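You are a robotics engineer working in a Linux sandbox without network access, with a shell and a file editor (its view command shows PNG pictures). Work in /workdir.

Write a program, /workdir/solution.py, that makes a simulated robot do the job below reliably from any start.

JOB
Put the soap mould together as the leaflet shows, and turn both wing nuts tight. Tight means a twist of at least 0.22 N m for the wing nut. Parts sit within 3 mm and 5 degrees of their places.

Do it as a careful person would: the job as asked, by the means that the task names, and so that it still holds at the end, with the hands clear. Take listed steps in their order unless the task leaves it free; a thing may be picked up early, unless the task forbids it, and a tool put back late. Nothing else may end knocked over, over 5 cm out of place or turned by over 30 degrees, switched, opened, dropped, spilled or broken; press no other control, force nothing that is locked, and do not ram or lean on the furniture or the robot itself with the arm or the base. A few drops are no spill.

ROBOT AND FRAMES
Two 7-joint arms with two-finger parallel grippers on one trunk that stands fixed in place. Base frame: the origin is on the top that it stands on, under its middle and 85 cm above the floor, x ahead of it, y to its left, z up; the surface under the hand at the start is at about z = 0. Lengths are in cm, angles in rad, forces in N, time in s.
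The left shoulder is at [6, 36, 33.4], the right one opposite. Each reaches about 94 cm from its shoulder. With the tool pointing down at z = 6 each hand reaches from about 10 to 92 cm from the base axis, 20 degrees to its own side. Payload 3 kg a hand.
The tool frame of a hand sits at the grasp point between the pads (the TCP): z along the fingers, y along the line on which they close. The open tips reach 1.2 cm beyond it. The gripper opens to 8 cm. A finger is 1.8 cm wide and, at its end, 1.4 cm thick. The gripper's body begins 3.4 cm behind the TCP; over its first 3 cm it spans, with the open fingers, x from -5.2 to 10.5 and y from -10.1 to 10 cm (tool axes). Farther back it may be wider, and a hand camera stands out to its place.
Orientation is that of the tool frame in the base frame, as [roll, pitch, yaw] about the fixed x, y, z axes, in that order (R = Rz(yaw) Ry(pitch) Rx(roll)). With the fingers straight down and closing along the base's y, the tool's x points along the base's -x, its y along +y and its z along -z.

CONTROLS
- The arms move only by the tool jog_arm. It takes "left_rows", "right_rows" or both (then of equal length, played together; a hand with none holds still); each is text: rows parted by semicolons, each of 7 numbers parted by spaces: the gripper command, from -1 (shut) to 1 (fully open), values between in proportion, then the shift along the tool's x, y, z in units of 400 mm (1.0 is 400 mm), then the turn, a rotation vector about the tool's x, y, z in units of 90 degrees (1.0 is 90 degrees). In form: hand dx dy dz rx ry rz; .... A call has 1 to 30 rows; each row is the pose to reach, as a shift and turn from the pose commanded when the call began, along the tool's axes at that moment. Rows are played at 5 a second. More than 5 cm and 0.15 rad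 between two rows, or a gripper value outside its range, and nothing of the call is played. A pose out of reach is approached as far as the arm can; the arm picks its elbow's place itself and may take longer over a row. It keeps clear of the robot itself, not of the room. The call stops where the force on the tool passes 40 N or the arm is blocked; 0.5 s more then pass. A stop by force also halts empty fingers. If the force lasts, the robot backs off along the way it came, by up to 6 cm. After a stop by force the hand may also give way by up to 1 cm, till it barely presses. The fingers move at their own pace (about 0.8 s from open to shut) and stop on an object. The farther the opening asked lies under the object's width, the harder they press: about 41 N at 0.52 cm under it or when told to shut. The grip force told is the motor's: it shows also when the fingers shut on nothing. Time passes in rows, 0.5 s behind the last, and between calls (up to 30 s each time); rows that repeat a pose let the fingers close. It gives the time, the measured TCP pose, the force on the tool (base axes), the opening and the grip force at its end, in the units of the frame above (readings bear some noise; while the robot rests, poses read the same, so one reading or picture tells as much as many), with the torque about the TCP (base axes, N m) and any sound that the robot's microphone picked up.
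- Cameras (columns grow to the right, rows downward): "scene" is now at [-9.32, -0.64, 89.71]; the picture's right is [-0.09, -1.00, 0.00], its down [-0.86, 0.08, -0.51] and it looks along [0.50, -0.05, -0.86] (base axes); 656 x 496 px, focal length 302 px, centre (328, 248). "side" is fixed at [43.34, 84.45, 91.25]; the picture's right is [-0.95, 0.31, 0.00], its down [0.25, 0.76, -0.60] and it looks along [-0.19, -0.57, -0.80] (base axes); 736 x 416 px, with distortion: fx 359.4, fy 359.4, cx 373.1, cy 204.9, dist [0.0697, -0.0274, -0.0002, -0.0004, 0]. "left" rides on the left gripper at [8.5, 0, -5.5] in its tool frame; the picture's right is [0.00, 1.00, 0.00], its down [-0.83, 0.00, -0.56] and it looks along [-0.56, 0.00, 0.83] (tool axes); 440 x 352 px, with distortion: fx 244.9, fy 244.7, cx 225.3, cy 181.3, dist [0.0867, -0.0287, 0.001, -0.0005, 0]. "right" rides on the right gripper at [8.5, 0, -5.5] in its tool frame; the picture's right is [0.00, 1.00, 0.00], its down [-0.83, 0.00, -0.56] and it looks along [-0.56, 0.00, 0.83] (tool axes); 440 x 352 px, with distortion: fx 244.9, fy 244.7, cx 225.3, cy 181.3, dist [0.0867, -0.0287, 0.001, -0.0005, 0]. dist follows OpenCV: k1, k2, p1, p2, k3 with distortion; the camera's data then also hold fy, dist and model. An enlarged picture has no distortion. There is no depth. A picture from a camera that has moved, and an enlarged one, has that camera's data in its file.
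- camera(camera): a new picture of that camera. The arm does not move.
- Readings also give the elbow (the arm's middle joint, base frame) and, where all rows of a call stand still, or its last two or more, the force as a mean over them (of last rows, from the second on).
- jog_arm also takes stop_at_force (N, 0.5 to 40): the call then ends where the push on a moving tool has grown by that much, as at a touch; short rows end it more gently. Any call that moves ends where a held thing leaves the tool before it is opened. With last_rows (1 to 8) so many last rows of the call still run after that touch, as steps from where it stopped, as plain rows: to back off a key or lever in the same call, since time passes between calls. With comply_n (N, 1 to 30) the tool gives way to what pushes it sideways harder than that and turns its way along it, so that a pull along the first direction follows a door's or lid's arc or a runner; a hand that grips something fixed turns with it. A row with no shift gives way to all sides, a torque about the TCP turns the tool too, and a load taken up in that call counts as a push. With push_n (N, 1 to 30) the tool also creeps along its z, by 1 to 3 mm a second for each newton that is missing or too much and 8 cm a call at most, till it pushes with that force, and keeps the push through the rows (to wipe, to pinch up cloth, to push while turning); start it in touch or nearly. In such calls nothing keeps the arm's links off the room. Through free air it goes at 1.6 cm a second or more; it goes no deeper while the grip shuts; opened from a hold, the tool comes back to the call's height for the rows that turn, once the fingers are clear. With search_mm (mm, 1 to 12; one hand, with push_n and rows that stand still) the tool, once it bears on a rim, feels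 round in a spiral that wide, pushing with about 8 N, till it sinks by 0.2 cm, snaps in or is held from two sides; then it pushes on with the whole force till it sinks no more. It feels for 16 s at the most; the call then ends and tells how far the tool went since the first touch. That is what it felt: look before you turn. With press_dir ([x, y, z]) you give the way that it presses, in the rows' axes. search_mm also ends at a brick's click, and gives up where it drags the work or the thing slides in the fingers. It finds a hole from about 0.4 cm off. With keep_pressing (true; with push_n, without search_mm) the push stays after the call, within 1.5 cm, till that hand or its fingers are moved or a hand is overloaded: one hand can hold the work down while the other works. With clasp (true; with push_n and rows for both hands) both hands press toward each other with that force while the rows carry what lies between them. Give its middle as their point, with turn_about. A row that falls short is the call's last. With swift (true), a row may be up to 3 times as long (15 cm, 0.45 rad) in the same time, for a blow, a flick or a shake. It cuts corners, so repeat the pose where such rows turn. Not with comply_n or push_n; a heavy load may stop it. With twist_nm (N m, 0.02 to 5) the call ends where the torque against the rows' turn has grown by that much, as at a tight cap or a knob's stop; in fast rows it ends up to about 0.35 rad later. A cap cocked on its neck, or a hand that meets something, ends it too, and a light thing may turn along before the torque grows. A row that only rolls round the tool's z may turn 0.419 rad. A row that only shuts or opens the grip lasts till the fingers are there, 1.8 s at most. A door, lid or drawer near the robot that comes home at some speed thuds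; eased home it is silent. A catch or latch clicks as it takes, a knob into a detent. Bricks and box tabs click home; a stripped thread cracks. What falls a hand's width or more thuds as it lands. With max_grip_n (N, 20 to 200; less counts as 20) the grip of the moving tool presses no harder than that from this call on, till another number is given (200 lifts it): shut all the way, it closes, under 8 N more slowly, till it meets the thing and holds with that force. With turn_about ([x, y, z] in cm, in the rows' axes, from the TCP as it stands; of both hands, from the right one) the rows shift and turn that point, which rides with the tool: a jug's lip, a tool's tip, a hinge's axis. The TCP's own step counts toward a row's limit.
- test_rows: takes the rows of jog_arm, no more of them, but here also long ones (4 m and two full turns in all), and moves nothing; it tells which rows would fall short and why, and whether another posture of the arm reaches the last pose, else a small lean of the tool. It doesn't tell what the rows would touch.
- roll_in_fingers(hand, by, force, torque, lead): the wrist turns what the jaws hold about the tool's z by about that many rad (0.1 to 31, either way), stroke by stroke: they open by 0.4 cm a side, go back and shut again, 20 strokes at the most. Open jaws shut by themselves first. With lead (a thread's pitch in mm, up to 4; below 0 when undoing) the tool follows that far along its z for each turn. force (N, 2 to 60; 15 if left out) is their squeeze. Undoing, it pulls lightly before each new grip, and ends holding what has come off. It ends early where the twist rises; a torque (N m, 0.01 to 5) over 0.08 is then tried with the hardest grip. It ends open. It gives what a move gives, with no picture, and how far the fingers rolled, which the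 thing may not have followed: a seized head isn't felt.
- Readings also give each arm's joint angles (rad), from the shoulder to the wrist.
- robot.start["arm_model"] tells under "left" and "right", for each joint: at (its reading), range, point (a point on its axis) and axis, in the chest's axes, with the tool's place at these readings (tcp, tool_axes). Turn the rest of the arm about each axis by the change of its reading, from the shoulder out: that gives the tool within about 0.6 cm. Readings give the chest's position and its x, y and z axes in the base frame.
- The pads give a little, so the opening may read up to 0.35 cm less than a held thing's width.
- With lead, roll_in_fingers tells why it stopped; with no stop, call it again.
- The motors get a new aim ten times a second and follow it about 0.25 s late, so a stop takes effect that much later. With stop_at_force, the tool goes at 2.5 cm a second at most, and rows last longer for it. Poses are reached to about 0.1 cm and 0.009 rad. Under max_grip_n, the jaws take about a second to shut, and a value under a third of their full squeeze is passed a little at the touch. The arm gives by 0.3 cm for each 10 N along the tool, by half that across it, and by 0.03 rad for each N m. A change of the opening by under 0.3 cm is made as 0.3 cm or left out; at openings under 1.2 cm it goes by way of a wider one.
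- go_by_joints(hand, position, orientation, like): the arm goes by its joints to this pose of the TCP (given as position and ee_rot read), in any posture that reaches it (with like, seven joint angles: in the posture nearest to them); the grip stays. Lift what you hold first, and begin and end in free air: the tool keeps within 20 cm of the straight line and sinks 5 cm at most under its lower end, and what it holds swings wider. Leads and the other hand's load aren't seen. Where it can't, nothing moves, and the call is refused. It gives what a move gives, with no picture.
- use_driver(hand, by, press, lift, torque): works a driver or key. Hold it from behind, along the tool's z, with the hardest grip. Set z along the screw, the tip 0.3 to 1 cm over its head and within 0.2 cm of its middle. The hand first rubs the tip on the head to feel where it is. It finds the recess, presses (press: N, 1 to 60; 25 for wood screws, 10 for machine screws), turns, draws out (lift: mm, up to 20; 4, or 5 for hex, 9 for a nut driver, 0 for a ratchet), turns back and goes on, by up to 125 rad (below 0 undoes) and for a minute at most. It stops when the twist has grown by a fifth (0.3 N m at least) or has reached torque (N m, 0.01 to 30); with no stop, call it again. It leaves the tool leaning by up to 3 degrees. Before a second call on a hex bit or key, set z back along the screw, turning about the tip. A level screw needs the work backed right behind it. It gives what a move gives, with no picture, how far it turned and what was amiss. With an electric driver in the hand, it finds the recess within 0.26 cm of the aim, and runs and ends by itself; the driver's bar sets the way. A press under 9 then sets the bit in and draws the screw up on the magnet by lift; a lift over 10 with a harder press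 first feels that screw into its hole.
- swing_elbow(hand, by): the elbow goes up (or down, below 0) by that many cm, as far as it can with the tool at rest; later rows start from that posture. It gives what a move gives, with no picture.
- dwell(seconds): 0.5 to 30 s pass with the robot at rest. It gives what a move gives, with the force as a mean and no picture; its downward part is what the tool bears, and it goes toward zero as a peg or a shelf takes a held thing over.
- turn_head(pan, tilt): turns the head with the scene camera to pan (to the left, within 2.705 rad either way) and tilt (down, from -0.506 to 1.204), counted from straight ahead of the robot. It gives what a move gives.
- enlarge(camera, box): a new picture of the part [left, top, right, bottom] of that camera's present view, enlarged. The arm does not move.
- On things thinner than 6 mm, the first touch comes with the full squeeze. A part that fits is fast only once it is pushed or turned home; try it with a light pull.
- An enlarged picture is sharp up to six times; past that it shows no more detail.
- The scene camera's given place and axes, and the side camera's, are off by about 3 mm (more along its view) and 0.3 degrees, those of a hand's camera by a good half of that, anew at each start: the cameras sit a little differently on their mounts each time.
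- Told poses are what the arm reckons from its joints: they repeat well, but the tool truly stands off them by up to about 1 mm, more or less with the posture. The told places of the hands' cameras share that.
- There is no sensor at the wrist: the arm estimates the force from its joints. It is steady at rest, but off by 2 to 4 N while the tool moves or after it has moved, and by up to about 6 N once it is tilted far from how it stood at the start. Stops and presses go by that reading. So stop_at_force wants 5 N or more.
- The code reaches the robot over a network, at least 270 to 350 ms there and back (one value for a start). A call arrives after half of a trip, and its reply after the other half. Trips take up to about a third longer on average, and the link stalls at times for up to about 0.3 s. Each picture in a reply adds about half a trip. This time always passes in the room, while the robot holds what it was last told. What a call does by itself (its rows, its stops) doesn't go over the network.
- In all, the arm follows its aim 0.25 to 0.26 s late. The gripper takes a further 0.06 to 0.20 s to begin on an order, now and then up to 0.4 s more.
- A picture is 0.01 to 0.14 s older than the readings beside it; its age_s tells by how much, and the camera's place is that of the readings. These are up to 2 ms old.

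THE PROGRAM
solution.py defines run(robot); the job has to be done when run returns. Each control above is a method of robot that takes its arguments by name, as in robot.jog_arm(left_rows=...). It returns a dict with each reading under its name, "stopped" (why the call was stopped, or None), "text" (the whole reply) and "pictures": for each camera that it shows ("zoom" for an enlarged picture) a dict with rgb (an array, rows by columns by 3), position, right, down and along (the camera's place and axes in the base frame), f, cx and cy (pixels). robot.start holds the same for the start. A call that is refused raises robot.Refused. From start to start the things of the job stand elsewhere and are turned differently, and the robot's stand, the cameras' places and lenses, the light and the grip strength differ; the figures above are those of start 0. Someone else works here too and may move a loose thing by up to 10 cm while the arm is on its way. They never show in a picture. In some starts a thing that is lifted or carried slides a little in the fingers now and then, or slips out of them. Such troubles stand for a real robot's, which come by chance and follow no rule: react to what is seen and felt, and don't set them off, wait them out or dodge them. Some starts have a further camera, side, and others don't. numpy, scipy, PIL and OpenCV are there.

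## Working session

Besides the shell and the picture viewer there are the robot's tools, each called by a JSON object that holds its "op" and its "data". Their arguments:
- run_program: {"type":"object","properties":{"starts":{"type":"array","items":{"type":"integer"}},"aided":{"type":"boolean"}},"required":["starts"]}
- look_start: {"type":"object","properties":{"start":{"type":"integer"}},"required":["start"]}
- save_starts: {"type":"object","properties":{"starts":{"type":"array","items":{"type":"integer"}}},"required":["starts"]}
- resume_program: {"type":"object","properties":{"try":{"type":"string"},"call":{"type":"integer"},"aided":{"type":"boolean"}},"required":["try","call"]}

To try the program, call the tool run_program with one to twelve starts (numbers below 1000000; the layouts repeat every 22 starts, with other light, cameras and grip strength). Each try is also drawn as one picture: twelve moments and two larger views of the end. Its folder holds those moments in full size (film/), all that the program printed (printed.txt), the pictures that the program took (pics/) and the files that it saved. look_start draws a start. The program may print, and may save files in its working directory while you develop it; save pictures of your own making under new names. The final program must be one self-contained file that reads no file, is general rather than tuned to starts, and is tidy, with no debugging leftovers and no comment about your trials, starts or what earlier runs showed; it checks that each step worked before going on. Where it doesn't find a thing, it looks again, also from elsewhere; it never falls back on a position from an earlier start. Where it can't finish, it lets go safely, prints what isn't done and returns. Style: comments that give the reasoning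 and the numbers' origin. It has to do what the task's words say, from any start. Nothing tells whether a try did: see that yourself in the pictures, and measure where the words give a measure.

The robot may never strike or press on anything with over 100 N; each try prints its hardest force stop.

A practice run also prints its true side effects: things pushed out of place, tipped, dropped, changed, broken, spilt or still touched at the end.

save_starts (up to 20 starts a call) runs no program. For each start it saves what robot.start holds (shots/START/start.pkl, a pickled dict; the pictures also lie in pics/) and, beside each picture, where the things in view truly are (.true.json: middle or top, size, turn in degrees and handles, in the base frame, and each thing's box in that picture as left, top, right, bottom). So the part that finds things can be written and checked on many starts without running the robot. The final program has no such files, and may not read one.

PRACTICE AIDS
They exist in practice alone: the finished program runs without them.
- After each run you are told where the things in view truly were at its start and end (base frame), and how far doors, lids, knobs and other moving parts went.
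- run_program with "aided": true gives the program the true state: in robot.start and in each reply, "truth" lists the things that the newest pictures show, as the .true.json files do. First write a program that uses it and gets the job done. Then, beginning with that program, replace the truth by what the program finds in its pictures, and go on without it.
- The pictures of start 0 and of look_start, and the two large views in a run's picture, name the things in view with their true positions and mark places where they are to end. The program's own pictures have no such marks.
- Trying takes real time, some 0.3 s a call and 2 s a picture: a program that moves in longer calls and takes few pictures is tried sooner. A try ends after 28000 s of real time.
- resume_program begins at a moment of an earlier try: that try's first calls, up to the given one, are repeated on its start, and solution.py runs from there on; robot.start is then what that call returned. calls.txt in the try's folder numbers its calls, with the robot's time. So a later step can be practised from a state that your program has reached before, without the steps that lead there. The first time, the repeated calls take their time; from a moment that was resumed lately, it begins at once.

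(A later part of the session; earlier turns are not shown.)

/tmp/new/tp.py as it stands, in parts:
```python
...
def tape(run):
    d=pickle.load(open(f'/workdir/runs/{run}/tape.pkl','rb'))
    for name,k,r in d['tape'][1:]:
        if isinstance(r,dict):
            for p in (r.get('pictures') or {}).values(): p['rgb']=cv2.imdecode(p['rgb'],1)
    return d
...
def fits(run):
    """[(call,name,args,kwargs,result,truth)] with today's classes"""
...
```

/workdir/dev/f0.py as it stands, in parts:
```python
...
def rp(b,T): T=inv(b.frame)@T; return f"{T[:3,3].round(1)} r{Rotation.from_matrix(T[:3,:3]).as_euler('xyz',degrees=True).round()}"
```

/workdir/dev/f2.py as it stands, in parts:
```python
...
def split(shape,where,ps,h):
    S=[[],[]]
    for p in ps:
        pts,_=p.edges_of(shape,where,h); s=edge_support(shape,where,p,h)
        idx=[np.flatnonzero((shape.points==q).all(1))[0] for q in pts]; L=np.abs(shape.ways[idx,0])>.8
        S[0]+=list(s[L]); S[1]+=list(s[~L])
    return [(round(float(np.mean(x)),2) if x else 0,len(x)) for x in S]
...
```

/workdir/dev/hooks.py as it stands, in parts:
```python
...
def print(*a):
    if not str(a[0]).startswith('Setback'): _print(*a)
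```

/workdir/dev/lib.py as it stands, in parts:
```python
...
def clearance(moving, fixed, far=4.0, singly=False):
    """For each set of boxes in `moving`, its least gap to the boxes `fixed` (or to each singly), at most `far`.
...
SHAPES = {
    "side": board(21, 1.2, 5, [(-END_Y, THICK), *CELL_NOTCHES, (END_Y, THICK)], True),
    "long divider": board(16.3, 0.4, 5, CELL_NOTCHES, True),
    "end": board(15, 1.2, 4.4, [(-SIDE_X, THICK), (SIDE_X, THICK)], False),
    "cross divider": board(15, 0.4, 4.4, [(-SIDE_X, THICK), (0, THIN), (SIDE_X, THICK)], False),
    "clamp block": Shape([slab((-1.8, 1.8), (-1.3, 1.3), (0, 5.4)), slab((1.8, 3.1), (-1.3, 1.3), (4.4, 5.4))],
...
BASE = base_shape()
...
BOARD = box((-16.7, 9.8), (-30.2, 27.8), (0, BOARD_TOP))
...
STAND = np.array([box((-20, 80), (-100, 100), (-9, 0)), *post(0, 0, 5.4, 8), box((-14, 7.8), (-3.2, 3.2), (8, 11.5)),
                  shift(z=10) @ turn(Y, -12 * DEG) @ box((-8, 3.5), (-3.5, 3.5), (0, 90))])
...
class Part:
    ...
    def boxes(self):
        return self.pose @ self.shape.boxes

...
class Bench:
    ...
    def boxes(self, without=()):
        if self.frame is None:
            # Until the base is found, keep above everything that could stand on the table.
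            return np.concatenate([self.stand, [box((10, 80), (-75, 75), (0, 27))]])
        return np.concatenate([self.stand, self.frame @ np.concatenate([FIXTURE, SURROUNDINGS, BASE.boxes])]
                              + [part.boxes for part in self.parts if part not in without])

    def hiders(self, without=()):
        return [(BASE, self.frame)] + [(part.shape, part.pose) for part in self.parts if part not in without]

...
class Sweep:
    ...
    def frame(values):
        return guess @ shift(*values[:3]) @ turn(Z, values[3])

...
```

View /tmp/a.png

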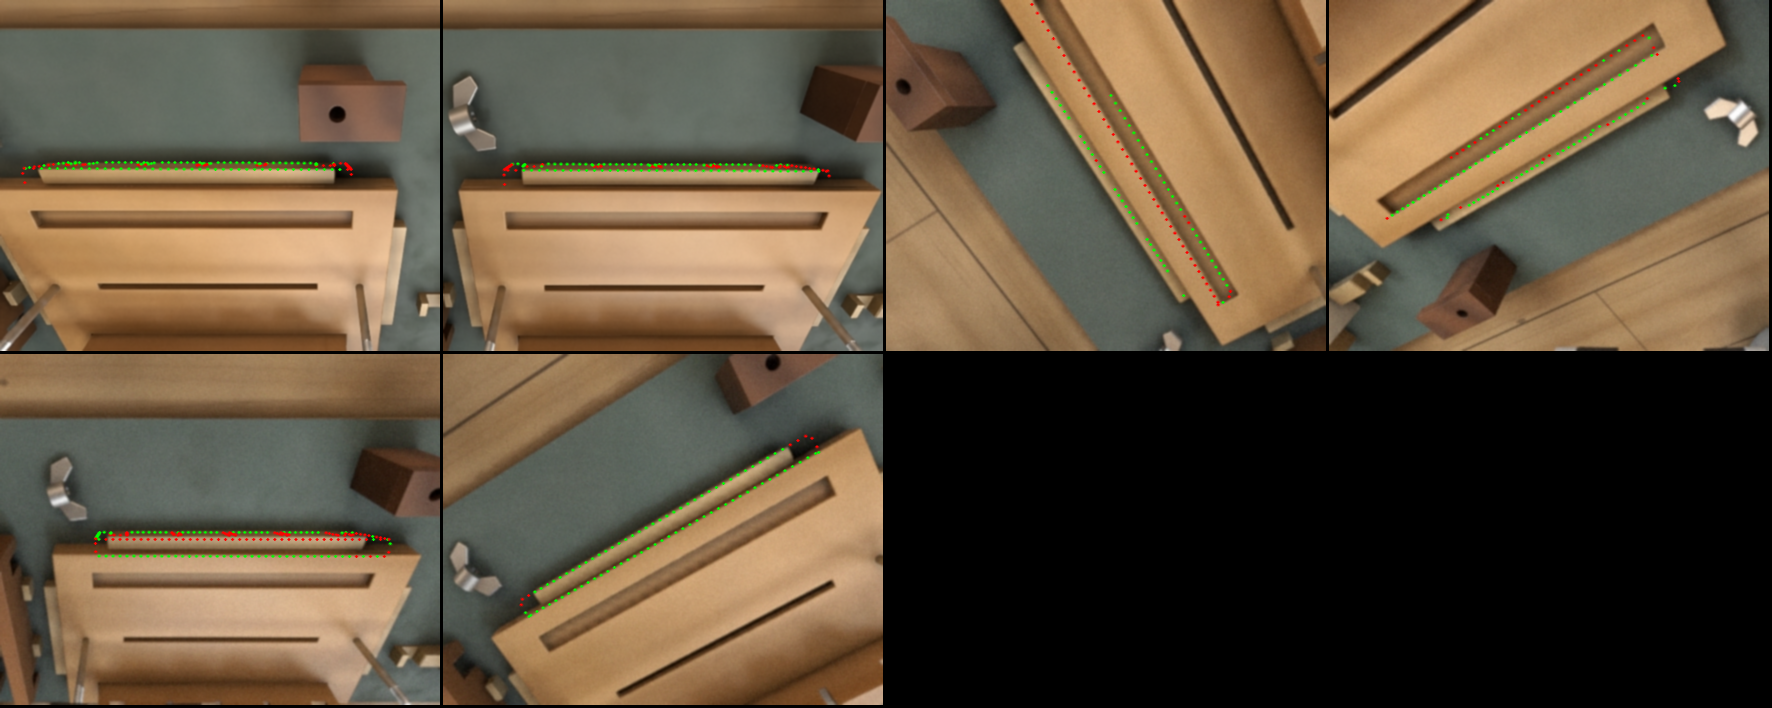

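```bash
cd /workdir; cat > dev/f3.py <<'E'
from f2 import *
for run in sys.argv[1:]:
    if not os.path.exists(f'/workdir/runs/{run}/tape.pkl'): continue
    try: F=fits(run)
    except Exception as e: print(run,'ERR',e); continue
    for f in F:
        if f.name!='recognise' or f.f[4][1]<.38: continue
        kind,P,pt,b=f.a; w,s=f.r; sh=SHAPES[kind]
        c=float(clearance(w@sh.boxes,np.r_[STAND[:1],b.frame@[BOARD,BASE.boxes[0]]]))
        if sh.size>10: print(run,f.n,kind,f'{s:.2f}',rp(b,w),split(sh,w,P,b.hiders()),f'{c:.2f}',flush=True)
        elif c<-.35 or s<.55: print('  small',run,f.n,kind,f'{s:.2f}',rp(b,w),f'{c:.2f}',flush=True)
E
R=$(ls runs | grep -E '^(03[3-7]|04[0-4])'); timeout 570 dev/par dev/f3.py "$(echo "$R" | awk 'NR%2' | tr '\n' ' ')" "$(echo "$R" | awk 'NR%2==0' | tr '\n' ' ')" | sed 's/  */ /g' > /tmp/f3.txt; wc -l /tmp/f3.txt; sort -k3,3 -s /tmp/f3.txt | cut -c1-140
```

```text
126 /tmp/f3.txt
 small 037_start97 26 clamp block 0.50 [-13.6 9.3 0.9] r[ 0. -0. 90.] 0.02
 small 037_start89 265 wing nut 0.66 [ 6.5 -15.2 1.5] r[ 85. 18. -24.] -0.45
 small 040_start45 266 wing nut 0.62 [ 6.6 -15.4 1.5] r[ 85. 17. -24.] -0.35
 small 034_start44 267 wing nut 0.72 [-13.6 -17.6 1.5] r[ 92. -14. -103.] -0.45
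 small 034_start60 267 wing nut 0.61 [-12.8 -29.3 1.5] r[ 88. -14. -15.] -0.39
 small 044_start151 268 wing nut 0.66 [-16.1 -17.2 1.5] r[ 89. -17. 157.] -0.36
 small 040_start89 268 wing nut 0.64 [ 6.5 -15.2 1.5] r[ 85. 17. -23.] -0.41
 small 043_start145 268 wing nut 0.68 [-14. -14.1 1.5] r[ 91. -15. -158.] -0.40
 small 037_start89 269 wing nut 0.68 [-11.8 -13.7 1.5] r[87. 17. 2.] -0.37
 small 042_start137 269 wing nut 0.71 [-12.5 -7. 1.4] r[89. 16. -8.] -0.46
 small 043_start142 27 wing nut 0.71 [-16.8 -12.4 1.5] r[91. 15. 28.] -0.43
 small 033_start22 270 wing nut 0.71 [-13.6 -17.6 1.6] r[ 92. -17. -103.] -0.36
 small 034_start44 271 wing nut 0.75 [-17. -9.9 1.5] r[ 93. -16. 129.] -0.46
 small 044_start151 272 wing nut 0.69 [-15.9 -24.6 1.5] r[ 88. 15. -69.] -0.41
 small 040_start126 273 wing nut 0.61 [-12.8 -29.3 1.5] r[ 87. -14. -15.] -0.38
 small 033_start22 274 wing nut 0.71 [-17. -10. 1.6] r[ 94. -15. 128.] -0.39
 small 044_start154 274 wing nut 0.73 [-13.6 -17.6 1.6] r[ 92. -18. -103.] -0.39
 small 034_start82 275 wing nut 0.58 [-12.7 -29.3 1.5] r[ 85. -14. -14.] -0.40
 small 040_start133 275 wing nut 0.62 [ 6.6 -15.1 1.5] r[ 86. 18. -23.] -0.40
 small 044_start155 278 wing nut 0.74 [-11.8 -14. 1.5] r[89. 15. 3.] -0.37
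 small 044_start154 278 wing nut 0.73 [-16.9 -10. 1.5] r[ 91. -14. 128.] -0.41
 small 040_start111 281 wing nut 0.64 [ 6.5 -15.3 1.4] r[ 86. 18. -24.] -0.47
 small 040_start105 284 wing nut 0.68 [-11.7 -14. 1.5] r[88. 17. -3.] -0.36
 small 040_start111 285 wing nut 0.68 [-11.9 -13.8 1.5] r[88. 17. 2.] -0.35
 small 042_start137 289 wing nut 0.73 [-13.9 -21.8 1.5] r[ 89. 16. 151.] -0.36
 small 042_start141 294 wing nut 0.69 [-13.5 -22. 1.5] r[ 92. -15. 149.] -0.41
 small 036_start83 298 wing nut 0.70 [-12.5 -14.1 1.5] r[ 89. -16. -2.] -0.37
 small 033_start37 30 wing nut 0.66 [-18.4 -21.6 0.7] r[ 87. -19. 52.] -0.36
 small 034_start61 30 wing nut 0.50 [-16.9 -19.8 1.9] r[151. -1. -94.] -0.16
 small 037_start93 30 wing nut 0.71 [-17.8 -24.7 0.7] r[ 87. 18. 171.] -0.38
 small 042_start138 30 wing nut 0.69 [-18.1 -17.7 0.6] r[ 84. -15. 20.] -0.41
 small 034_start50 30 wing nut 0.67 [-18.3 -17.7 0.6] r[ 86. -17. 20.] -0.45
 small 037_start94 30 wing nut 0.64 [-18.3 -17.6 0.7] r[ 87. -17. 20.] -0.37
 small 042_start137 30 wing nut 0.70 [-17.9 -24.7 0.6] r[ 87. 16. 171.] -0.43
 small 036_start91 305 wing nut 0.68 [-15.6 -17. 1.5] r[88. 17. 22.] -0.43
 small 036_start87 306 wing nut 0.68 [-14.4 -6.7 1.3] r[ 87. 14. -26.] -0.54
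 small 034_start53 308 wing nut 0.69 [-13.6 -22. 1.5] r[ 92. -16. 151.] -0.45
 small 043_start147 309 wing nut 0.71 [ -9.9 -20.1 1.4] r[88. 15. 1.] -0.43
 small 036_start87 310 wing nut 0.73 [-12.3 -17.3 1.4] r[ 90. -13. -167.] -0.47
 small 037_start89 331 wing nut 0.65 [-21.2 -17.7 0.6] r[87. 17. 85.] -0.39
 small 037_start94 334 wing nut 0.66 [-12.8 -20. 1.5] r[89. 15. -4.] -0.37
 small 036_start87 337 wing nut 0.66 [-14.1 -21. 1.5] r[85. 15. 88.] -0.40
 small 036_start86 34 wing nut 0.65 [-17.2 -25.6 1.2] r[ 105. 15. -156.] -0.44
 small 044_start152 34 wing nut 0.69 [-17.3 -25.6 1.2] r[ 104. 15. -157.] -0.40
 small 040_start108 35 wing nut 0.53 [-17.3 -25.6 1.3] r[ 106. 16. -156.] -0.35
 small 033_start43 353 wing nut 0.72 [-14.3 -6.5 1.4] r[ 90. 15. -26.] -0.47
 small 033_start43 357 wing nut 0.72 [-12.3 -17.2 1.4] r[ 90. -13. -167.] -0.49
 small 043_start142 370 wing nut 0.74 [-13.2 -14. 1.5] r[89. 16. 1.] -0.35
 small 034_start61 413 wing nut 0.54 [-19.6 -18.3 2.1] r[180. -1. -93.] -0.08
 small 036_start86 414 wing nut 0.72 [-17.4 -25.6 0.7] r[ 93. 17. -168.] -0.43
 small 042_start137 418 wing nut 0.69 [-20.8 -19.7 0.6] r[ 88. -16. 166.] -0.41
 small 033_start34 423 wing nut 0.64 [-14.1 -21. 1.5] r[85. 16. 90.] -0.37
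 small 035_start61 423 wing nut 0.68 [-14. -22.4 1.5] r[ 88. 15. 148.] -0.38
 small 040_start111 425 wing nut 0.72 [ 7. -17. 1.5] r[ 88. -16. -60.] -0.40
 small 040_start133 428 wing nut 0.67 [-13.4 -22.2 1.5] r[ 92. -15. 144.] -0.38
 small 037_start93 430 wing nut 0.75 [-13.1 -14.1 1.5] r[88. 15. -0.] -0.42
 small 033_start36 432 wing nut 0.65 [-13.5 -28.1 1.5] r[ 90. -17. 150.] -0.36
 small 042_start137 434 wing nut 0.75 [-22.9 -20.9 0.5] r[ 88. 15. 143.] -0.51
 small 034_start53 438 wing nut 0.70 [-13. -13.8 1.5] r[89. 15. 1.] -0.37
 small 034_start82 444 wing nut 0.74 [-21.1 -15.7 0.6] r[ 89. -15. 79.] -0.37
 small 034_start60 452 wing nut 0.66 [-21.5 -18.4 0.6] r[ 93. -15. 85.] -0.43
 small 033_start34 454 wing nut 0.67 [-11.1 -24.4 1.5] r[ 89. -17. 22.] -0.35
 small 043_start149 462 wing nut 0.75 [-10.8 -20.2 1.5] r[89. 16. 59.] -0.35
 small 034_start61 464 wing nut 0.54 [-19.4 -17.9 2. ] r[174. -1. 88.] -0.13
 small 043_start144 464 wing nut 0.66 [-14. -20.9 1.5] r[85. 15. 90.] -0.35
 small 037_start95 472 wing nut 0.68 [-13.6 -22.1 1.6] r[ 92. -17. 150.] -0.38
 small 034_start61 477 wing nut 0.54 [-19.5 -15. 2.1] r[173. -1. 88.] -0.10
 small 037_start92 482 wing nut 0.68 [-12.7 -13.3 1.5] r[86. 17. -0.] -0.40
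 small 034_start50 484 wing nut 0.67 [-12.5 -20. 1.5] r[ 89. -16. -2.] -0.37
 small 033_start34 516 wing nut 0.65 [-14. -21. 1.5] r[85. 15. 87.] -0.35
 small 034_start61 538 wing nut 0.66 [-13.4 -22. 1.5] r[ 88. 16. 146.] -0.40
 small 037_start93 607 wing nut 0.64 [-22.8 -16.1 0.7] r[ 88. 17. 172.] -0.38
 small 037_start89 864 wing nut 0.43 [ 6.7 -16.4 1.1] r[ 78. -8. -17.] -0.73
 small 037_start89 889 wing nut 0.73 [ 6.7 -17.1 1.5] r[ 88. 17. -23.] -0.38
033_start43 205 cross divider 0.75 [ -2.2 -26. 1.4] r[ 1. -0. -180.] [(0.74, 180), (0.45, 112)] 0.41
033_start43 221 cross divider 0.76 [ -2.8 -26. 1.3] r[ 1. -0. 180.] [(0.74, 180), (0.5, 112)] 0.41
043_start144 193 cross divider 0.77 [ -1.1 -22.9 1.3] r[ 0. -0. -179.] [(0.78, 180), (0.63, 108)] 0.39
036_start83 167 cross divider 0.79 [ -2.3 -23.2 1.3] r[-1. 0. -0.] [(0.78, 180), (0.63, 104)] 0.37
033_start34 19 end 0.74 [-12.3 -22.7 0.9] r[ 0. -0. 87.] [(0.75, 171), (0.73, 79)] 0.02
033_start37 160 end 0.76 [ -2.2 -20.1 1.2] r[ 0. 0. 180.] [(0.77, 180), (0.74, 78)] 0.32
033_start43 127 end 0.76 [ -2.2 -17.1 1.3] r[ 1. -0. 180.] [(0.77, 180), (0.7, 79)] 0.39
034_start45 18 end 0.72 [-11.8 -29.2 1. ] r[ 1. 0. 92.] [(0.73, 176), (0.7, 80)] 0.03
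034_start51 18 end 0.74 [-12.2 -27.9 1. ] r[ 0. 0. 94.] [(0.77, 177), (0.45, 85)] 0.02
036_start84 18 end 0.81 [-17.4 -22.6 0.7] r[ 90. -0. -87.] [(0.59, 174), (0.68, 127)] -0.01
036_start86 18 end 0.64 [-12.2 -27.1 0.9] r[ 1. 0. 98.] [(0.63, 177), (0.63, 85)] 0.02
037_start100 19 end 0.73 [-12.3 -22.7 0.9] r[ 0. 0. 88.] [(0.74, 172), (0.66, 78)] -0.03
037_start89 19 end 0.73 [-11.7 -29.1 0.9] r[ 0. 0. 92.] [(0.75, 174), (0.52, 85)] 0.02
037_start95 18 end 0.67 [-12.2 -27.9 0.9] r[ 0. 0. 94.] [(0.72, 174), (0.46, 85)] -0.02
040_start111 18 end 0.70 [-11.8 -29.2 0.9] r[ -0. -0. -88.] [(0.71, 175), (0.68, 90)] -0.06
040_start45 19 end 0.70 [-11.7 -29.1 1. ] r[ 0. 0. 92.] [(0.72, 174), (0.46, 86)] 0.03
043_start144 132 end 0.75 [-12. -22.7 0.9] r[ 0. -0. 88.] [(0.76, 170), (0.71, 81)] 0.04
044_start155 18 end 0.73 [-11.7 -29.1 0.9] r[ 1. 0. 92.] [(0.74, 176), (0.68, 79)] 0.03
033_start23 18 end 0.73 [-11.7 -29.2 0.9] r[ -0. -0. -88.] [(0.75, 175), (0.68, 80)] -0.02
033_start42 18 end 0.70 [-12.2 -27.1 1. ] r[ 1. 0. 98.] [(0.69, 177), (0.67, 86)] 0.02
034_start53 18 end 0.79 [ -7. -16.8 1.1] r[ -0. 2. 179.] [(0.79, 160), (0.5, 79)] -0.02
034_start53 151 end 0.75 [ -1.6 -20.1 1.3] r[-0. -0. 0.] [(0.75, 180), (0.4, 79)] 0.34
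034_start64 18 end 0.70 [-12.2 -27.1 1. ] r[ -0. -0. -82.] [(0.7, 178), (0.62, 86)] 0.03
037_start101 19 end 0.69 [-17.6 -20. 0.8] r[ -0. 6. 174.] [(0.71, 180), (0.63, 90)] -0.08
037_start97 18 end 0.82 [ -7. -16.9 1.2] r[ 0. 2. 179.] [(0.61, 160), (0.55, 79)] 0.09
040_start108 18 end 0.68 [-12.2 -27.1 1. ] r[ -0. -0. -82.] [(0.68, 177), (0.65, 86)] 0.07
040_start133 18 end 0.68 [-11.7 -29.1 0.9] r[ -0. 0. -88.] [(0.68, 175), (0.66, 80)] -0.02
040_start89 19 end 0.73 [-11.8 -29.1 1. ] r[ 0. 0. 92.] [(0.74, 174), (0.68, 85)] 0.04
042_start141 18 end 0.82 [ -7. -16.8 1.2] r[ 0. 2. 179.] [(0.84, 160), (0.55, 81)] 0.00
043_start145 19 end 0.71 [-17.7 -20. 0.8] r[ -0. 6. 175.] [(0.74, 180), (0.67, 88)] -0.06
043_start147 145 end 0.76 [ -1.9 -20.1 1.3] r[ 1. -0. -180.] [(0.68, 180), (0.72, 78)] 0.37
044_start150 18 end 0.78 [-17.4 -22.6 0.7] r[ 90. -0. -87.] [(0.61, 174), (0.64, 129)] -0.02
044_start152 18 end 0.69 [-12.2 -27.1 0.9] r[ 0. 0. 98.] [(0.68, 177), (0.57, 86)] 0.02
036_start86 104 long divider 0.72 [-4. 21.7 1.3] r[ 0. 0. -0.] [(0.81, 190), (0.59, 146)] 0.35
037_start93 227 long divider 0.74 [-3.5 21.8 1.3] r[12. 0. -0.] [(0.8, 188), (0.58, 146)] 0.33
037_start95 116 long divider 0.61 [ 1.5 -0.4 2.6] r[ 30. -3. -92.] [(0.73, 142), (0.32, 133)] -0.66
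037_start95 129 long divider 0.69 [-0.1 0.1 2.2] r[-10. -0. 90.] [(0.64, 164), (0.74, 150)] -0.60
044_start155 98 long divider 0.70 [-3.5 21.7 1.2] r[-0. -0. 0.] [(0.79, 190), (0.57, 146)] 0.33
033_start37 58 side 0.55 [ 4.5 -1.5 2.6] r[ 0. 0. 90.] [(0.72, 145), (0.44, 252)] -0.17
037_start93 83 side 0.79 [-10.5 0.4 8.1] r[161. -1. 90.] [(0.79, 201), (0.79, 62)] 0.75
037_start93 100 side 0.46 [-5.4 0.9 6.4] r[144. -1. -90.] [(0.52, 247), (0.25, 136)] -0.64
037_start93 117 side 0.50 [-4.9 0.4 6.9] r[145. -0. -90.] [(0.43, 248), (0.25, 142)] -0.29
037_start93 121 side 0.50 [-10.2 -0.5 7.1] r[159. -15. 96.] [(0.47, 212), (0.54, 92)] -1.21
037_start93 134 side 0.42 [-6.6 -0. 5.1] r[164. -1. -90.] [(0.25, 200), (0.12, 57)] -1.27
037_start93 147 side 0.39 [-6.1 1.6 4.7] r[152. 7. -93.] [(0.46, 203), (0.23, 96)] -2.08
037_start93 189 side 0.78 [-2.8 23.6 2.2] r[ 0. -0. -172.] [(0.79, 212), (0.71, 235)] 1.25
037_start93 193 side 0.76 [-2.8 23.6 2.2] r[ 0. -0. -172.] [(0.83, 167), (0.69, 219)] 1.25
036_start85 77 side 0.69 [-3.6 25.7 1.2] r[ 0. -0. 180.] [(0.4, 230), (0.55, 262)] 0.25
037_start97 61 side 0.69 [-4.5 17.7 1.2] r[ 0. -0. -180.] [(0.45, 231), (0.59, 268)] 0.27
044_start156 88 side 0.59 [-5.3 -1.5 6.4] r[153. 12. -95.] [(0.51, 178), (0.43, 52)] -1.39
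044_start156 167 side 0.44 [-6.3 -1.5 4.2] r[-142. 0. 90.] [(0.7, 247), (0.15, 152)] -1.01
044_start156 172 side 0.73 [-3.5 25.6 1.1] r[0. 0. 0.] [(0.43, 228), (0.61, 258)] 0.18
```

```bash
cd /workdir && cat dev/src/35_search* && cat dev/src/80_job*
```

```text
# ----------------------------------------------------------------------------
# Searching a picture for a shape
# ----------------------------------------------------------------------------

def directions(count):
    """Unit vectors spread evenly over the sphere (a golden spiral)."""
    z, angle = 1 - (2 * np.arange(count) + 1) / count, np.arange(count) * np.pi * (3 - np.sqrt(5))
    return np.c_[np.sqrt(1 - z * z) * np.cos(angle), np.sqrt(1 - z * z) * np.sin(angle), z]


VIEWS = directions(300)


@functools.cache
def templates(shape):
    """For each of VIEWS, points that show from there: 24 on edges that run lengthwise,
    24 on the other edges and 16 on faces."""
    def some(which, count):
        return np.flatnonzero(which)[np.linspace(0, which.sum() - 1, count).astype(int)]

    edges, spots = [], []
    for eye in shape.middle + 40 * VIEWS:
        facing = (shape.faces * (eye - shape.points)[:, None]).sum(2) > 0
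        shown = (~shape.smooth | (facing[:, 0] != facing[:, 1])) & ~shape.hides(shape.points, eye)
        lengthwise = np.abs(shape.ways[:, 0]) > 0.8
        edges.append(np.r_[some(shown & lengthwise, 24), some(shown & ~lengthwise, 24)])
        spots.append(some(~shape.hides(shape.spots, eye), 16))
    return np.array(edges), np.array(spots)


class Sweep:
    """A picture made ready for sliding one shape over it."""

    def __init__(self, picture, kind, point, reach, bench):
        self.picture, self.shape = picture, SHAPES.get(kind, BASE)
        likeness = picture.likeness(kind, picture.rgb) if kind in HUES else np.ones(picture.rgb.shape[:2])
        # Parts that are known already account for the edges and colours where they show.
        unknown = np.ones(picture.rgb.shape[:2], np.float32)
        for each in itertools.chain(*(part.boxes for part in bench.parts)):
            corners = picture.project(carry(each, CUBE.corners))
            cv2.fillConvexPoly(unknown, cv2.convexHull(np.int32(corners.round())), 0.2)
        # Coarse enough to forgive the steps between turns: 50 px for a nut, 115 for a side.
        self.shrink = min(1, (30 / self.shape.size + 4) / picture.scale(point))
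        rgb, likeness, unknown = (cv2.resize(each, None, fx=self.shrink, fy=self.shrink, interpolation=cv2.INTER_AREA)
                                  for each in (picture.rgb, likeness, unknown))
        # For 8 directions, how clear an edge lies across each within a pixel of every place.
        dx, dy = (cv2.Sobel(rgb, cv2.CV_32F, *order) / 4 for order in ((1, 0), (0, 1)))
        slopes = np.array([np.linalg.norm(np.cos(angle) * dx + np.sin(angle) * dy, axis=2)
                           for angle in np.arange(8) * np.pi / 8]) / (cv2.blur(rgb.mean(2), (5, 5)) + 25)
        slopes = np.maximum(0, slopes - 1.5 * np.roll(slopes, 4, 0) - 0.03)
        layers = [cv2.GaussianBlur(cv2.dilate(slope / (slope + 0.08), np.ones((3, 3))), (0, 0), 0.8)
                  for slope in slopes]
        self.half = int(reach * self.shrink * picture.scale(point)) + 1
        self.width = 2 * self.half + 1
        layers = np.uint8(255 * np.array(layers + [likeness]) * cv2.erode(unknown, np.ones((3, 3))))
        layers = np.pad(layers, [(0, 0)] + [(self.width,) * 2] * 2)
        self.windows = np.lib.stride_tricks.sliding_window_view(layers, (self.width,) * 2, (1, 2))

    def slide(self, turns, point):
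        """For each turn, the best score within reach of a point, and the ray to the shape's middle there."""
        picture, shape = self.picture, self.shape
        if len(turns) > 500:  # in lots, to spare memory
            return tuple(map(np.concatenate, zip(self.slide(turns[:500], point), self.slide(turns[500:], point))))

        def pixels(points):
            turned = point + (points - shape.middle) @ turns.transpose(0, 2, 1)
            return (picture.project(turned) + 0.5) * self.shrink - 0.5

        def means(layers, places):
            corners = places.round().astype(int) + self.width - self.half
            columns, rows = np.clip(corners, 0, np.array(self.windows.shape[2:0:-1]) - 1).T
            total = sum(self.windows[index].astype(np.uint16) for index in zip(layers.T, rows, columns))
            return total / (255 * len(rows))

        edges, spots = (each[((picture.eye - point) @ turns @ VIEWS.T).argmax(1)] for each in templates(shape))
        places = pixels(shape.points[edges])
        along = pixels(shape.points[edges] + 0.01 * shape.ways[edges]) - places
        layers = (np.arctan2(along[..., 1], along[..., 0]) * 8 / np.pi + 4).round().astype(int) % 8
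        # Long straight lines are everywhere: the ends and notches have to show as well.
        outline = np.sqrt(means(layers[:, :24], places[:, :24]) * means(layers[:, 24:], places[:, 24:]))
        colour = means(np.full(spots.shape, 8), pixels(shape.spots[spots]))
        scores = (outline * (0.3 + 0.7 * np.sqrt(colour))).reshape(len(turns), -1)
        moves = np.c_[np.divmod(scores.argmax(1), self.width)][:, ::-1] - self.half
        return scores.max(1), picture.rays(picture.project(point) + moves / self.shrink)


def turns_of(kind, ups):
    """The ways for a part to lie with one of `ups`, in its own frame, upward.

    The yaws lie so close that none of its points is over 0.4 cm off the nearest.
    """
    if kind != "clamp block":
        ups = ups[ups[:, 1] >= 0]  # the others look the same after half a turn
    count = 72 if SHAPES[kind].size > 10 else 24
    level = Rotation.from_euler("zy", np.c_[-np.arctan2(ups[:, 1], ups[:, 0]), -np.arccos(ups[:, 2])]).as_matrix()
    yaws = Rotation.from_euler("z", np.arange(count)[:, None] * 2 * np.pi / count).as_matrix()
    return (yaws[:, None] @ level).reshape(-1, 3, 3)


def likely_turns(kind, resting):
    """The turns in which a part rests on a level top, or else those in which it may lean as well."""
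    ups = np.r_[np.eye(3), -np.eye(3)] if resting else np.r_[np.eye(3), -np.eye(3), directions(200)]
    return turns_of(kind, ups[np.abs(ups[:, 0]) < 0.4] if SHAPES[kind].size > 10 else ups)


def sightings(kind, picture, bench):
    """Poses in which a wide picture may show a part that is not yet known, and their scores, the best first."""
    shape, turns = SHAPES[kind], likely_turns(kind, resting=True)
    rises = -((shape.corners - shape.middle) @ turns[:, 2].T).min(0)
    sweep = Sweep(picture, kind, np.array([30, 0, 2]), 3.5, bench)
    tops = np.concatenate([bench.frame @ [BOARD, BASE.boxes[0]]]
                          + [part.boxes for part in bench.parts if part.seat is not None])
    solids = np.concatenate([bench.stand, bench.frame @ SURROUNDINGS, tops] + [part.boxes for part in bench.parts])
    found = []
    for x, y in itertools.product(np.arange(6, 60, 6), np.arange(-54, 55, 6)):
        # It may lie on the table, on the board or on what stands of the mould.
        below = tops[clearance(tops[:, None], box((x - 3, x + 3), (y - 3, y + 3), (0, 9))[None]) < 0]
        for floor in {0, *np.round(below[:, 2, 3] + np.abs(below[:, 2, :3]).sum(1), 1)}:
            point = np.array([x, y, floor + 1.2])
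            if picture.shows(picture.project(point)):
                scores, rays = sweep.slide(turns, point)
                best = scores.argmax()
                middle = picture.eye + rays[best] * (floor + rises[best] - picture.eye[2]) / rays[best, 2]
                where = pose(middle, turns[best]) @ pose(-shape.middle)
                if clearance(where @ shape.boxes, solids) > -1:
                    found.append((scores[best], where, middle))
    found.sort(key=lambda each: -each[0])
    found = [(score, where) for k, (score, where, middle) in enumerate(found)
             if all(np.linalg.norm((middle - better)[:2]) > 2 for _, _, better in found[:k])]
    fits = [(score, *verify(kind, where, [picture], bench.hiders())) for score, where in found[:10]]
    return sorted(((where, np.sqrt(score * support)) for score, where, support in fits), key=lambda fit: -fit[1])


def colour_support(kind, where, pictures, hiders):
    """How much the faces of a part that would show there have its colour (0 to 1)."""
    spots = carry(where, SHAPES[kind].spots)
    likeness = np.concatenate([picture.likeness(kind, picture.colours(picture.project(
        spots[picture.sees(spots, [(SHAPES[kind], where), *hiders])]))) for picture in pictures])
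    return likeness.sum() / max(len(likeness), 5)


def verify(kind, guess, pictures, hiders, slack=(0.4, 0.4, 0.4, 0.1, 0.1, 0.1), reach=0.5, axes=np.eye(3)):
    """Fits a part to the pictures from a guess; tells how well its edges and colour agree, if it has room there."""
    where, support = fit_pose(SHAPES[kind], guess, pictures, slack, hiders, reach, axes)
    spots = carry(where, SHAPES[kind].spots)
    buried = sum(shape.holds(carry(inv(place), spots)).mean() for shape, place in hiders)  # in other things
    return where, support * min(1, 0.4 + 2 * colour_support(kind, where, pictures, hiders)) * (buried < 0.25)


def recognise(kind, pictures, point, bench):
    """The pose near a point that best fits close pictures from different sides, and how well."""
    shape, turns, hiders = SHAPES[kind], likely_turns(kind, resting=False), bench.hiders()
    scores, rays = map(np.array, zip(*[Sweep(picture, kind, point, 2.5, bench).slide(turns, point)
                                       for picture in pictures]))
    # The middle lies where the rays of the pictures come nearest to each other.
    square = np.eye(3) - rays[..., :, None] * rays[..., None, :]
    eyes = np.array([picture.eye for picture in pictures])[:, None, :, None]
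    middles = np.linalg.solve(square.sum(0) + 0.01 * np.eye(3), (square @ eyes).sum(0) + 0.01 * point[:, None])
    sunk = -((shape.corners - shape.middle) @ turns[:, 2].T).min(0) - middles[:, 2, 0]
    score = scores.mean(0) - 0.1 * (np.linalg.norm(square @ (middles - eyes), axis=(2, 3)).max(0) + np.maximum(0, sunk))
    fits = []
    for _ in range(8):
        best = score.argmax()
        guess = pose(middles[best, :, 0], turns[best]) @ pose(-shape.middle)
        fits.append(verify(kind, guess, pictures, hiders))
        score[(turns * turns[best]).sum((1, 2)) > 1 + 2 * np.cos(12 * DEG)] = -1

    def evidence(fit):
        """Counts the edges that show: seen from above, a board's plain edge would pass for its notched one."""
        return (fit[1] - 0.35) * sum(len(picture.edges_of(shape, fit[0], hiders)[0]) for picture in pictures) ** 0.7

    best = max(fits, key=evidence)[0] @ pose(shape.middle)
    fits += [verify(kind, best @ turn(axis, np.pi) @ pose(-shape.middle), pictures, hiders) for axis in (X, Y)]
    return max(fits, key=evidence)


def find_base(picture):
    """The mould's frame as one picture from high above tells it, and how well that fits."""
    turns = Rotation.from_euler("z", np.arange(-45, 46, 3)[:, None] * DEG).as_matrix()
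    point = picture.eye * (1, 1, 0) + BASE.middle
    scores, rays = Sweep(picture, "base", point, 22, Bench()).slide(turns, point)
    ray = rays[scores.argmax()]
    guess = pose(picture.eye + ray * (point - picture.eye)[2] / ray[2], turns[scores.argmax()]) @ pose(-BASE.middle)
    return fit_pose(BASE, guess, [picture], (1, 1, 0.05, 0.001, 0.001, 0.05), reach=1)


def wood_hue(picture, frame):
    """The hue of the base's top, between its grooves."""
    spots = list(itertools.product((-7.2, -3, 3, 7.2), range(-10, 11, 2), [BASE_TOP]))
    return np.median(hue(picture.colours(picture.project(carry(frame, spots)))), 0)


def fit_base(guess, pictures, hiders):
    """The mould's frame, and the camera's mount, from pictures taken with the hand turned differently."""
    def frame(values):
        return guess @ shift(*values[:3]) @ turn(Z, values[3])

    def seen_from(values):
        shifts = values[10:].reshape(-1, 3)
        return [shift(*moved) @ inv(picture.told @ from_step(values[4:10])) @ frame(values)
                for picture, moved in zip(pictures, shifts)]

    # The board lies flat on the table. The mount may be 2 mm and 0.2 degrees off, the arm 0.5 mm.
    slack = [1, 1, 0.05, 0.02] + [0.25] * 3 + [0.004] * 3 + [0.04] * (3 * len(pictures))
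    values = fit_edges(BASE, pictures, seen_from, slack, hiders, reach=0.7)
    return frame(values), from_step(values[4:10])


# ----------------------------------------------------------------------------
# The job
# ----------------------------------------------------------------------------

QUARTER = turn(Z, 90 * DEG)
# The leaflet's steps: each part's kind and its seat in the frame of the mould. A nut goes as
# far as the start of its thread; a block's lip points at the middle.
LEAFLET = ([("side", shift(x, 0, GROOVE_FLOOR) @ QUARTER) for x in (SIDE_X, -SIDE_X)]
           + [("long divider", shift(0, 0, GROOVE_FLOOR) @ QUARTER)]
           + [("end", shift(0, y, BASE_TOP)) for y in (END_Y, -END_Y)]
           + [("cross divider", shift(0, y, BASE_TOP)) for y in (0, CELL_Y, -CELL_Y)]
           + [("clamp block", shift(0, way * STUD_Y, BASE_TOP) @ turn(Z, -way * 90 * DEG)) for way in (1, -1)]
           + [("wing nut", shift(0, y, THREAD_TOP)) for y in (STUD_Y, -STUD_Y)])
KIT = collections.Counter(kind for kind, _ in LEAFLET)
# Places for the camera that between them look behind everything on the bench.
OUTLOOKS = [(31, -3, 50), (28, -20, 42), (30, 16, 42), (42, -6, 42)]


class Job:
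    def __init__(self, robot):
        readings, self.bench = dict(robot.start), Bench()
        self.left, self.right = (Arm(robot, side, readings, self.bench) for side in ("left", "right"))
        self.left.other, self.right.other = self.right, self.left

    @property
    def arms(self):
        """Both arms, the one that is over the bench first."""
        return sorted((self.left, self.right), key=lambda arm: abs(arm.pose[1, 3]))

    def loose(self, kind):
        return [part for part in self.bench.parts if part.kind == kind and part.seat is None]

    def missing(self, kind):
        return KIT[kind] - sum(part.kind == kind for part in self.bench.parts)

    # Finding things

    def survey(self):
        """Finds the base, measures both cameras on it and finds the parts."""
        bench = self.bench
        for arm in self.arms:
            arm.line(shift(-8, 0, max(4, 38 - arm.aim[2, 3])) @ arm.aim)
        for eye in OUTLOOKS:
            overlook(self.left, eye)
            picture = mosaic(self.left)
            frame, support = find_base(picture)
            if support > 0.45:
                break
        else:
            raise Setback("the base is nowhere to be seen")
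        bench.frame = frame
        bench.parts = [Part(kind, frame @ slot) for kind, slot in SLOTS]
        calibrate(self.left, [picture])
        picture.wood = self.left.wood
        for part, (_, slot) in zip(bench.parts, SLOTS):
            part.pose = bench.frame @ slot
        play = (0.3, 0.05, 0.02, 0.02, 0.005, 0.005)  # a board can slide along its slot and lean a little
        bench.parts = [part for part in bench.parts
                       if verify(part.kind, part.pose, [picture], bench.hiders((part,)), play, 0.3)[1] > 0.45]
        self.search(picture)
        calibrate(self.right)

    def search(self, picture):
        """Looks closely at whatever in a wide picture may be a missing part."""
        bench = self.bench
        guesses = {kind: [Part(kind, where) for where, score in sightings(kind, picture, bench) if score > 0.35]
                   for kind in KIT if self.missing(kind)}
        likely = {kind: parts[:self.missing(kind)] for kind, parts in guesses.items()}
        bench.parts += sum(likely.values(), [])  # to keep the hand off them meanwhile
        for kind, parts in guesses.items():
            for part in parts[:len(likely[kind]) + 2]:
                if part in bench.parts or self.missing(kind):
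                    self.confirm(part)

    def confirm(self, part):
        """Keeps a part among the known ones only if close pictures show it near its pose."""
        bench = self.bench
        edgewise = carry(part.pose, [(x, 0, z) for x in (-12, 0, 12) for z in (-20, 25)]) if part.is_board else ()
        calibrated = [arm for arm in self.arms if arm.wood is not None]
        pictures = close_ups(calibrated, part.middle, part.shape.size / 2, edgewise)
        if part in bench.parts:
            bench.parts.remove(part)
        if pictures:
            where, support = recognise(part.kind, pictures, part.middle, bench)
            if support > 0.48:
                part.pose, part.seat, part.tight = at_rest(bench, part, where), None, False
                bench.parts.append(part)

    def find(self, kind, seat):
        """Looks until no part of a kind is missing: in the seat, which it may have slipped into, then all over."""
        if self.missing(kind):
            self.confirm(Part(kind, self.bench.frame @ seat))
        for eye in OUTLOOKS:
            if self.missing(kind):
                overlook(self.left, eye)
                self.search(mosaic(self.left))
        if not self.loose(kind):
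            raise Stuck(f"no {kind} is to be seen")

    # Putting together

    def move(self, plan):
        """Takes a part to another place on the floor, and looks how it has come to rest."""
        take(plan)
        set_down(plan.arm, plan.target)
        self.confirm(plan.part)

    def draw_out(self, plan):
        """Drags a part toward the open, and looks whether it has come along."""
        before = plan.part.middle
        drag(plan)
        self.confirm(plan.part)
        if np.linalg.norm(plan.part.middle - before) < 1:
            raise Setback(f"the {plan.part.kind} did not come along with the fingers")

    def fit_next(self, kind, seat):
        """One move toward a step of the leaflet: the plainest that is open."""
        self.left.errand = self.right.errand = None
        for part in self.loose(kind):
            if kind == "wing nut" and np.abs(part.pose[2, [0, 2]]).max() < np.sin(NUT_ROLL / 2):
                self.confirm(part)  # it lay with level wings when it was seen, and may have rolled since
        self.find(kind, seat)
        parts, arms = self.loose(kind), self.arms
        for part, (_, target) in itertools.product(parts, seat_poses(self.bench, kind, seat)):
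            if in_place(part, target):
                part.seat = inv(self.bench.frame) @ target
                return
        plan = cheapest(plan_fit(arms, part, seat) for part in parts)
        if not parts[0].is_board and (plan is None or plan.cost > AWKWARD):
            detour = cheapest(plan_detour(arms, part, seat) for part in parts)
            if detour and detour is cheapest([plan, detour]):
                return self.move(detour)
        if plan:
            take(plan)
            return put_in(plan.arm, plan.target)
        for part in parts:
            if kind != "wing nut" and (plans := plan_handover(arms, part, seat)):
                hand_over(*plans)
                return put_in(plans[1].arm, plans[1].target)
        if plan := cheapest(plan_rescue(arms, part, seat) for part in parts if not part.is_board):
            return self.move(plan)
        # Only what lies on the floor can be dragged, not what has come to lie on the mould.
        if plan := cheapest(plan_drag(arms, part) for part in parts if part.middle[2] < 4.5):
            return self.draw_out(plan)
        for part in parts:
            self.confirm(part)
        raise Stuck(f"no hand gets at the {kind}")

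    def free_hands(self):
        """Gets both hands empty and into free air. Returns the parts that they held."""
        held = [arm.held for arm in self.arms if arm.held]
        for arm in self.arms:
            if arm.held:
                with contextlib.suppress(Lost):
                    check_grip(arm)
                    put_back(arm)
            if arm.opening == 0:
                arm.grip(opening_for(arm.width))
            if arm.pose[2, 3] < 15:
                arm.line(arm.above(arm.aim, 4))
        return held

    def recover(self, setback):
        """Notes where a move went wrong, so that the next plan is another, and looks for what has gone astray."""
        print(f"Setback: {setback}")
        lost = [setback.part] if isinstance(setback, Lost) else []
        for arm in self.arms:
            if arm.errand is not None:
                arm.mishaps.append((arm.errand, 1 if lost else 4))
                arm.errand = None
        for part in lost + self.free_hands():
            self.confirm(part)

    def fitted(self, kind, seat):
        """The part of that kind that is in a seat, if one is."""
        return next((part for part in self.bench.seated() if part.kind == kind and gap(part.seat, seat)[0] < 1), None)

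    def is_done(self, kind, seat):
        part = self.fitted(kind, seat)
        return part is not None and (kind != "wing nut" or part.tight)

    def steps_left(self):
        return [kind for kind, seat in LEAFLET if not self.is_done(kind, seat)]

    def assemble(self):
        for kind, seat in LEAFLET:
            # A lying nut takes up to six moves, and more if it falls. Three looks that bring up no way on are enough.
            patience = 24
            while not self.is_done(kind, seat):
                part = self.fitted(kind, seat)
                if patience <= 0:
                    raise Setback(f"the {kind} is not {'tight' if part else 'in'}")
                patience -= 1
                try:
                    if part:
                        tighten(self.arms, part)
                    else:
                        self.fit_next(kind, seat)
                except Setback as setback:
                    patience -= 7 if isinstance(setback, Stuck) else 0
                    self.recover(setback)

    def inspect(self):
        """A last look at the whole mould, and a closer one where a part does not show clearly in its seat."""
        bench = self.bench

        def look(point, radius):
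            pictures = close_ups(self.arms, point, radius) or []
            for picture in pictures:
                picture.camera = bench.frame @ inv(see_mould(bench, picture)) @ picture.camera
            return pictures

        def shows(part, pictures):
            fits = [verify(part.kind, part.pose, [picture], bench.hiders((part,)), (0.1,) * 3 + (0.02,) * 3, 0.25)
                    for picture in pictures]
            return any(support > 0.4 and gap(where, part.pose)[0] < 0.3 for where, support in fits)

        whole = look(carry(bench.frame, MOULD_TOP * Z), 13)
        for part in bench.seated():
            if not (shows(part, whole) or shows(part, look(part.middle, 7))):
                part.seat = None
                raise Setback(f"a {part.kind} does not show in its seat")


def run(robot):
    job = Job(robot)
    try:
        job.survey()
        job.assemble()
        job.inspect()
        print("The mould is together and both wing nuts are tight.")
    except Exception as reason:  # whatever the trouble is, the hands still have to let go and get clear
        print(f"Not done: {reason}. Steps left: {', '.join(job.steps_left()) or 'none known'}.")
        job.free_hands()
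    for arm in job.arms:
        with contextlib.suppress(Setback):
            arm.park()
```

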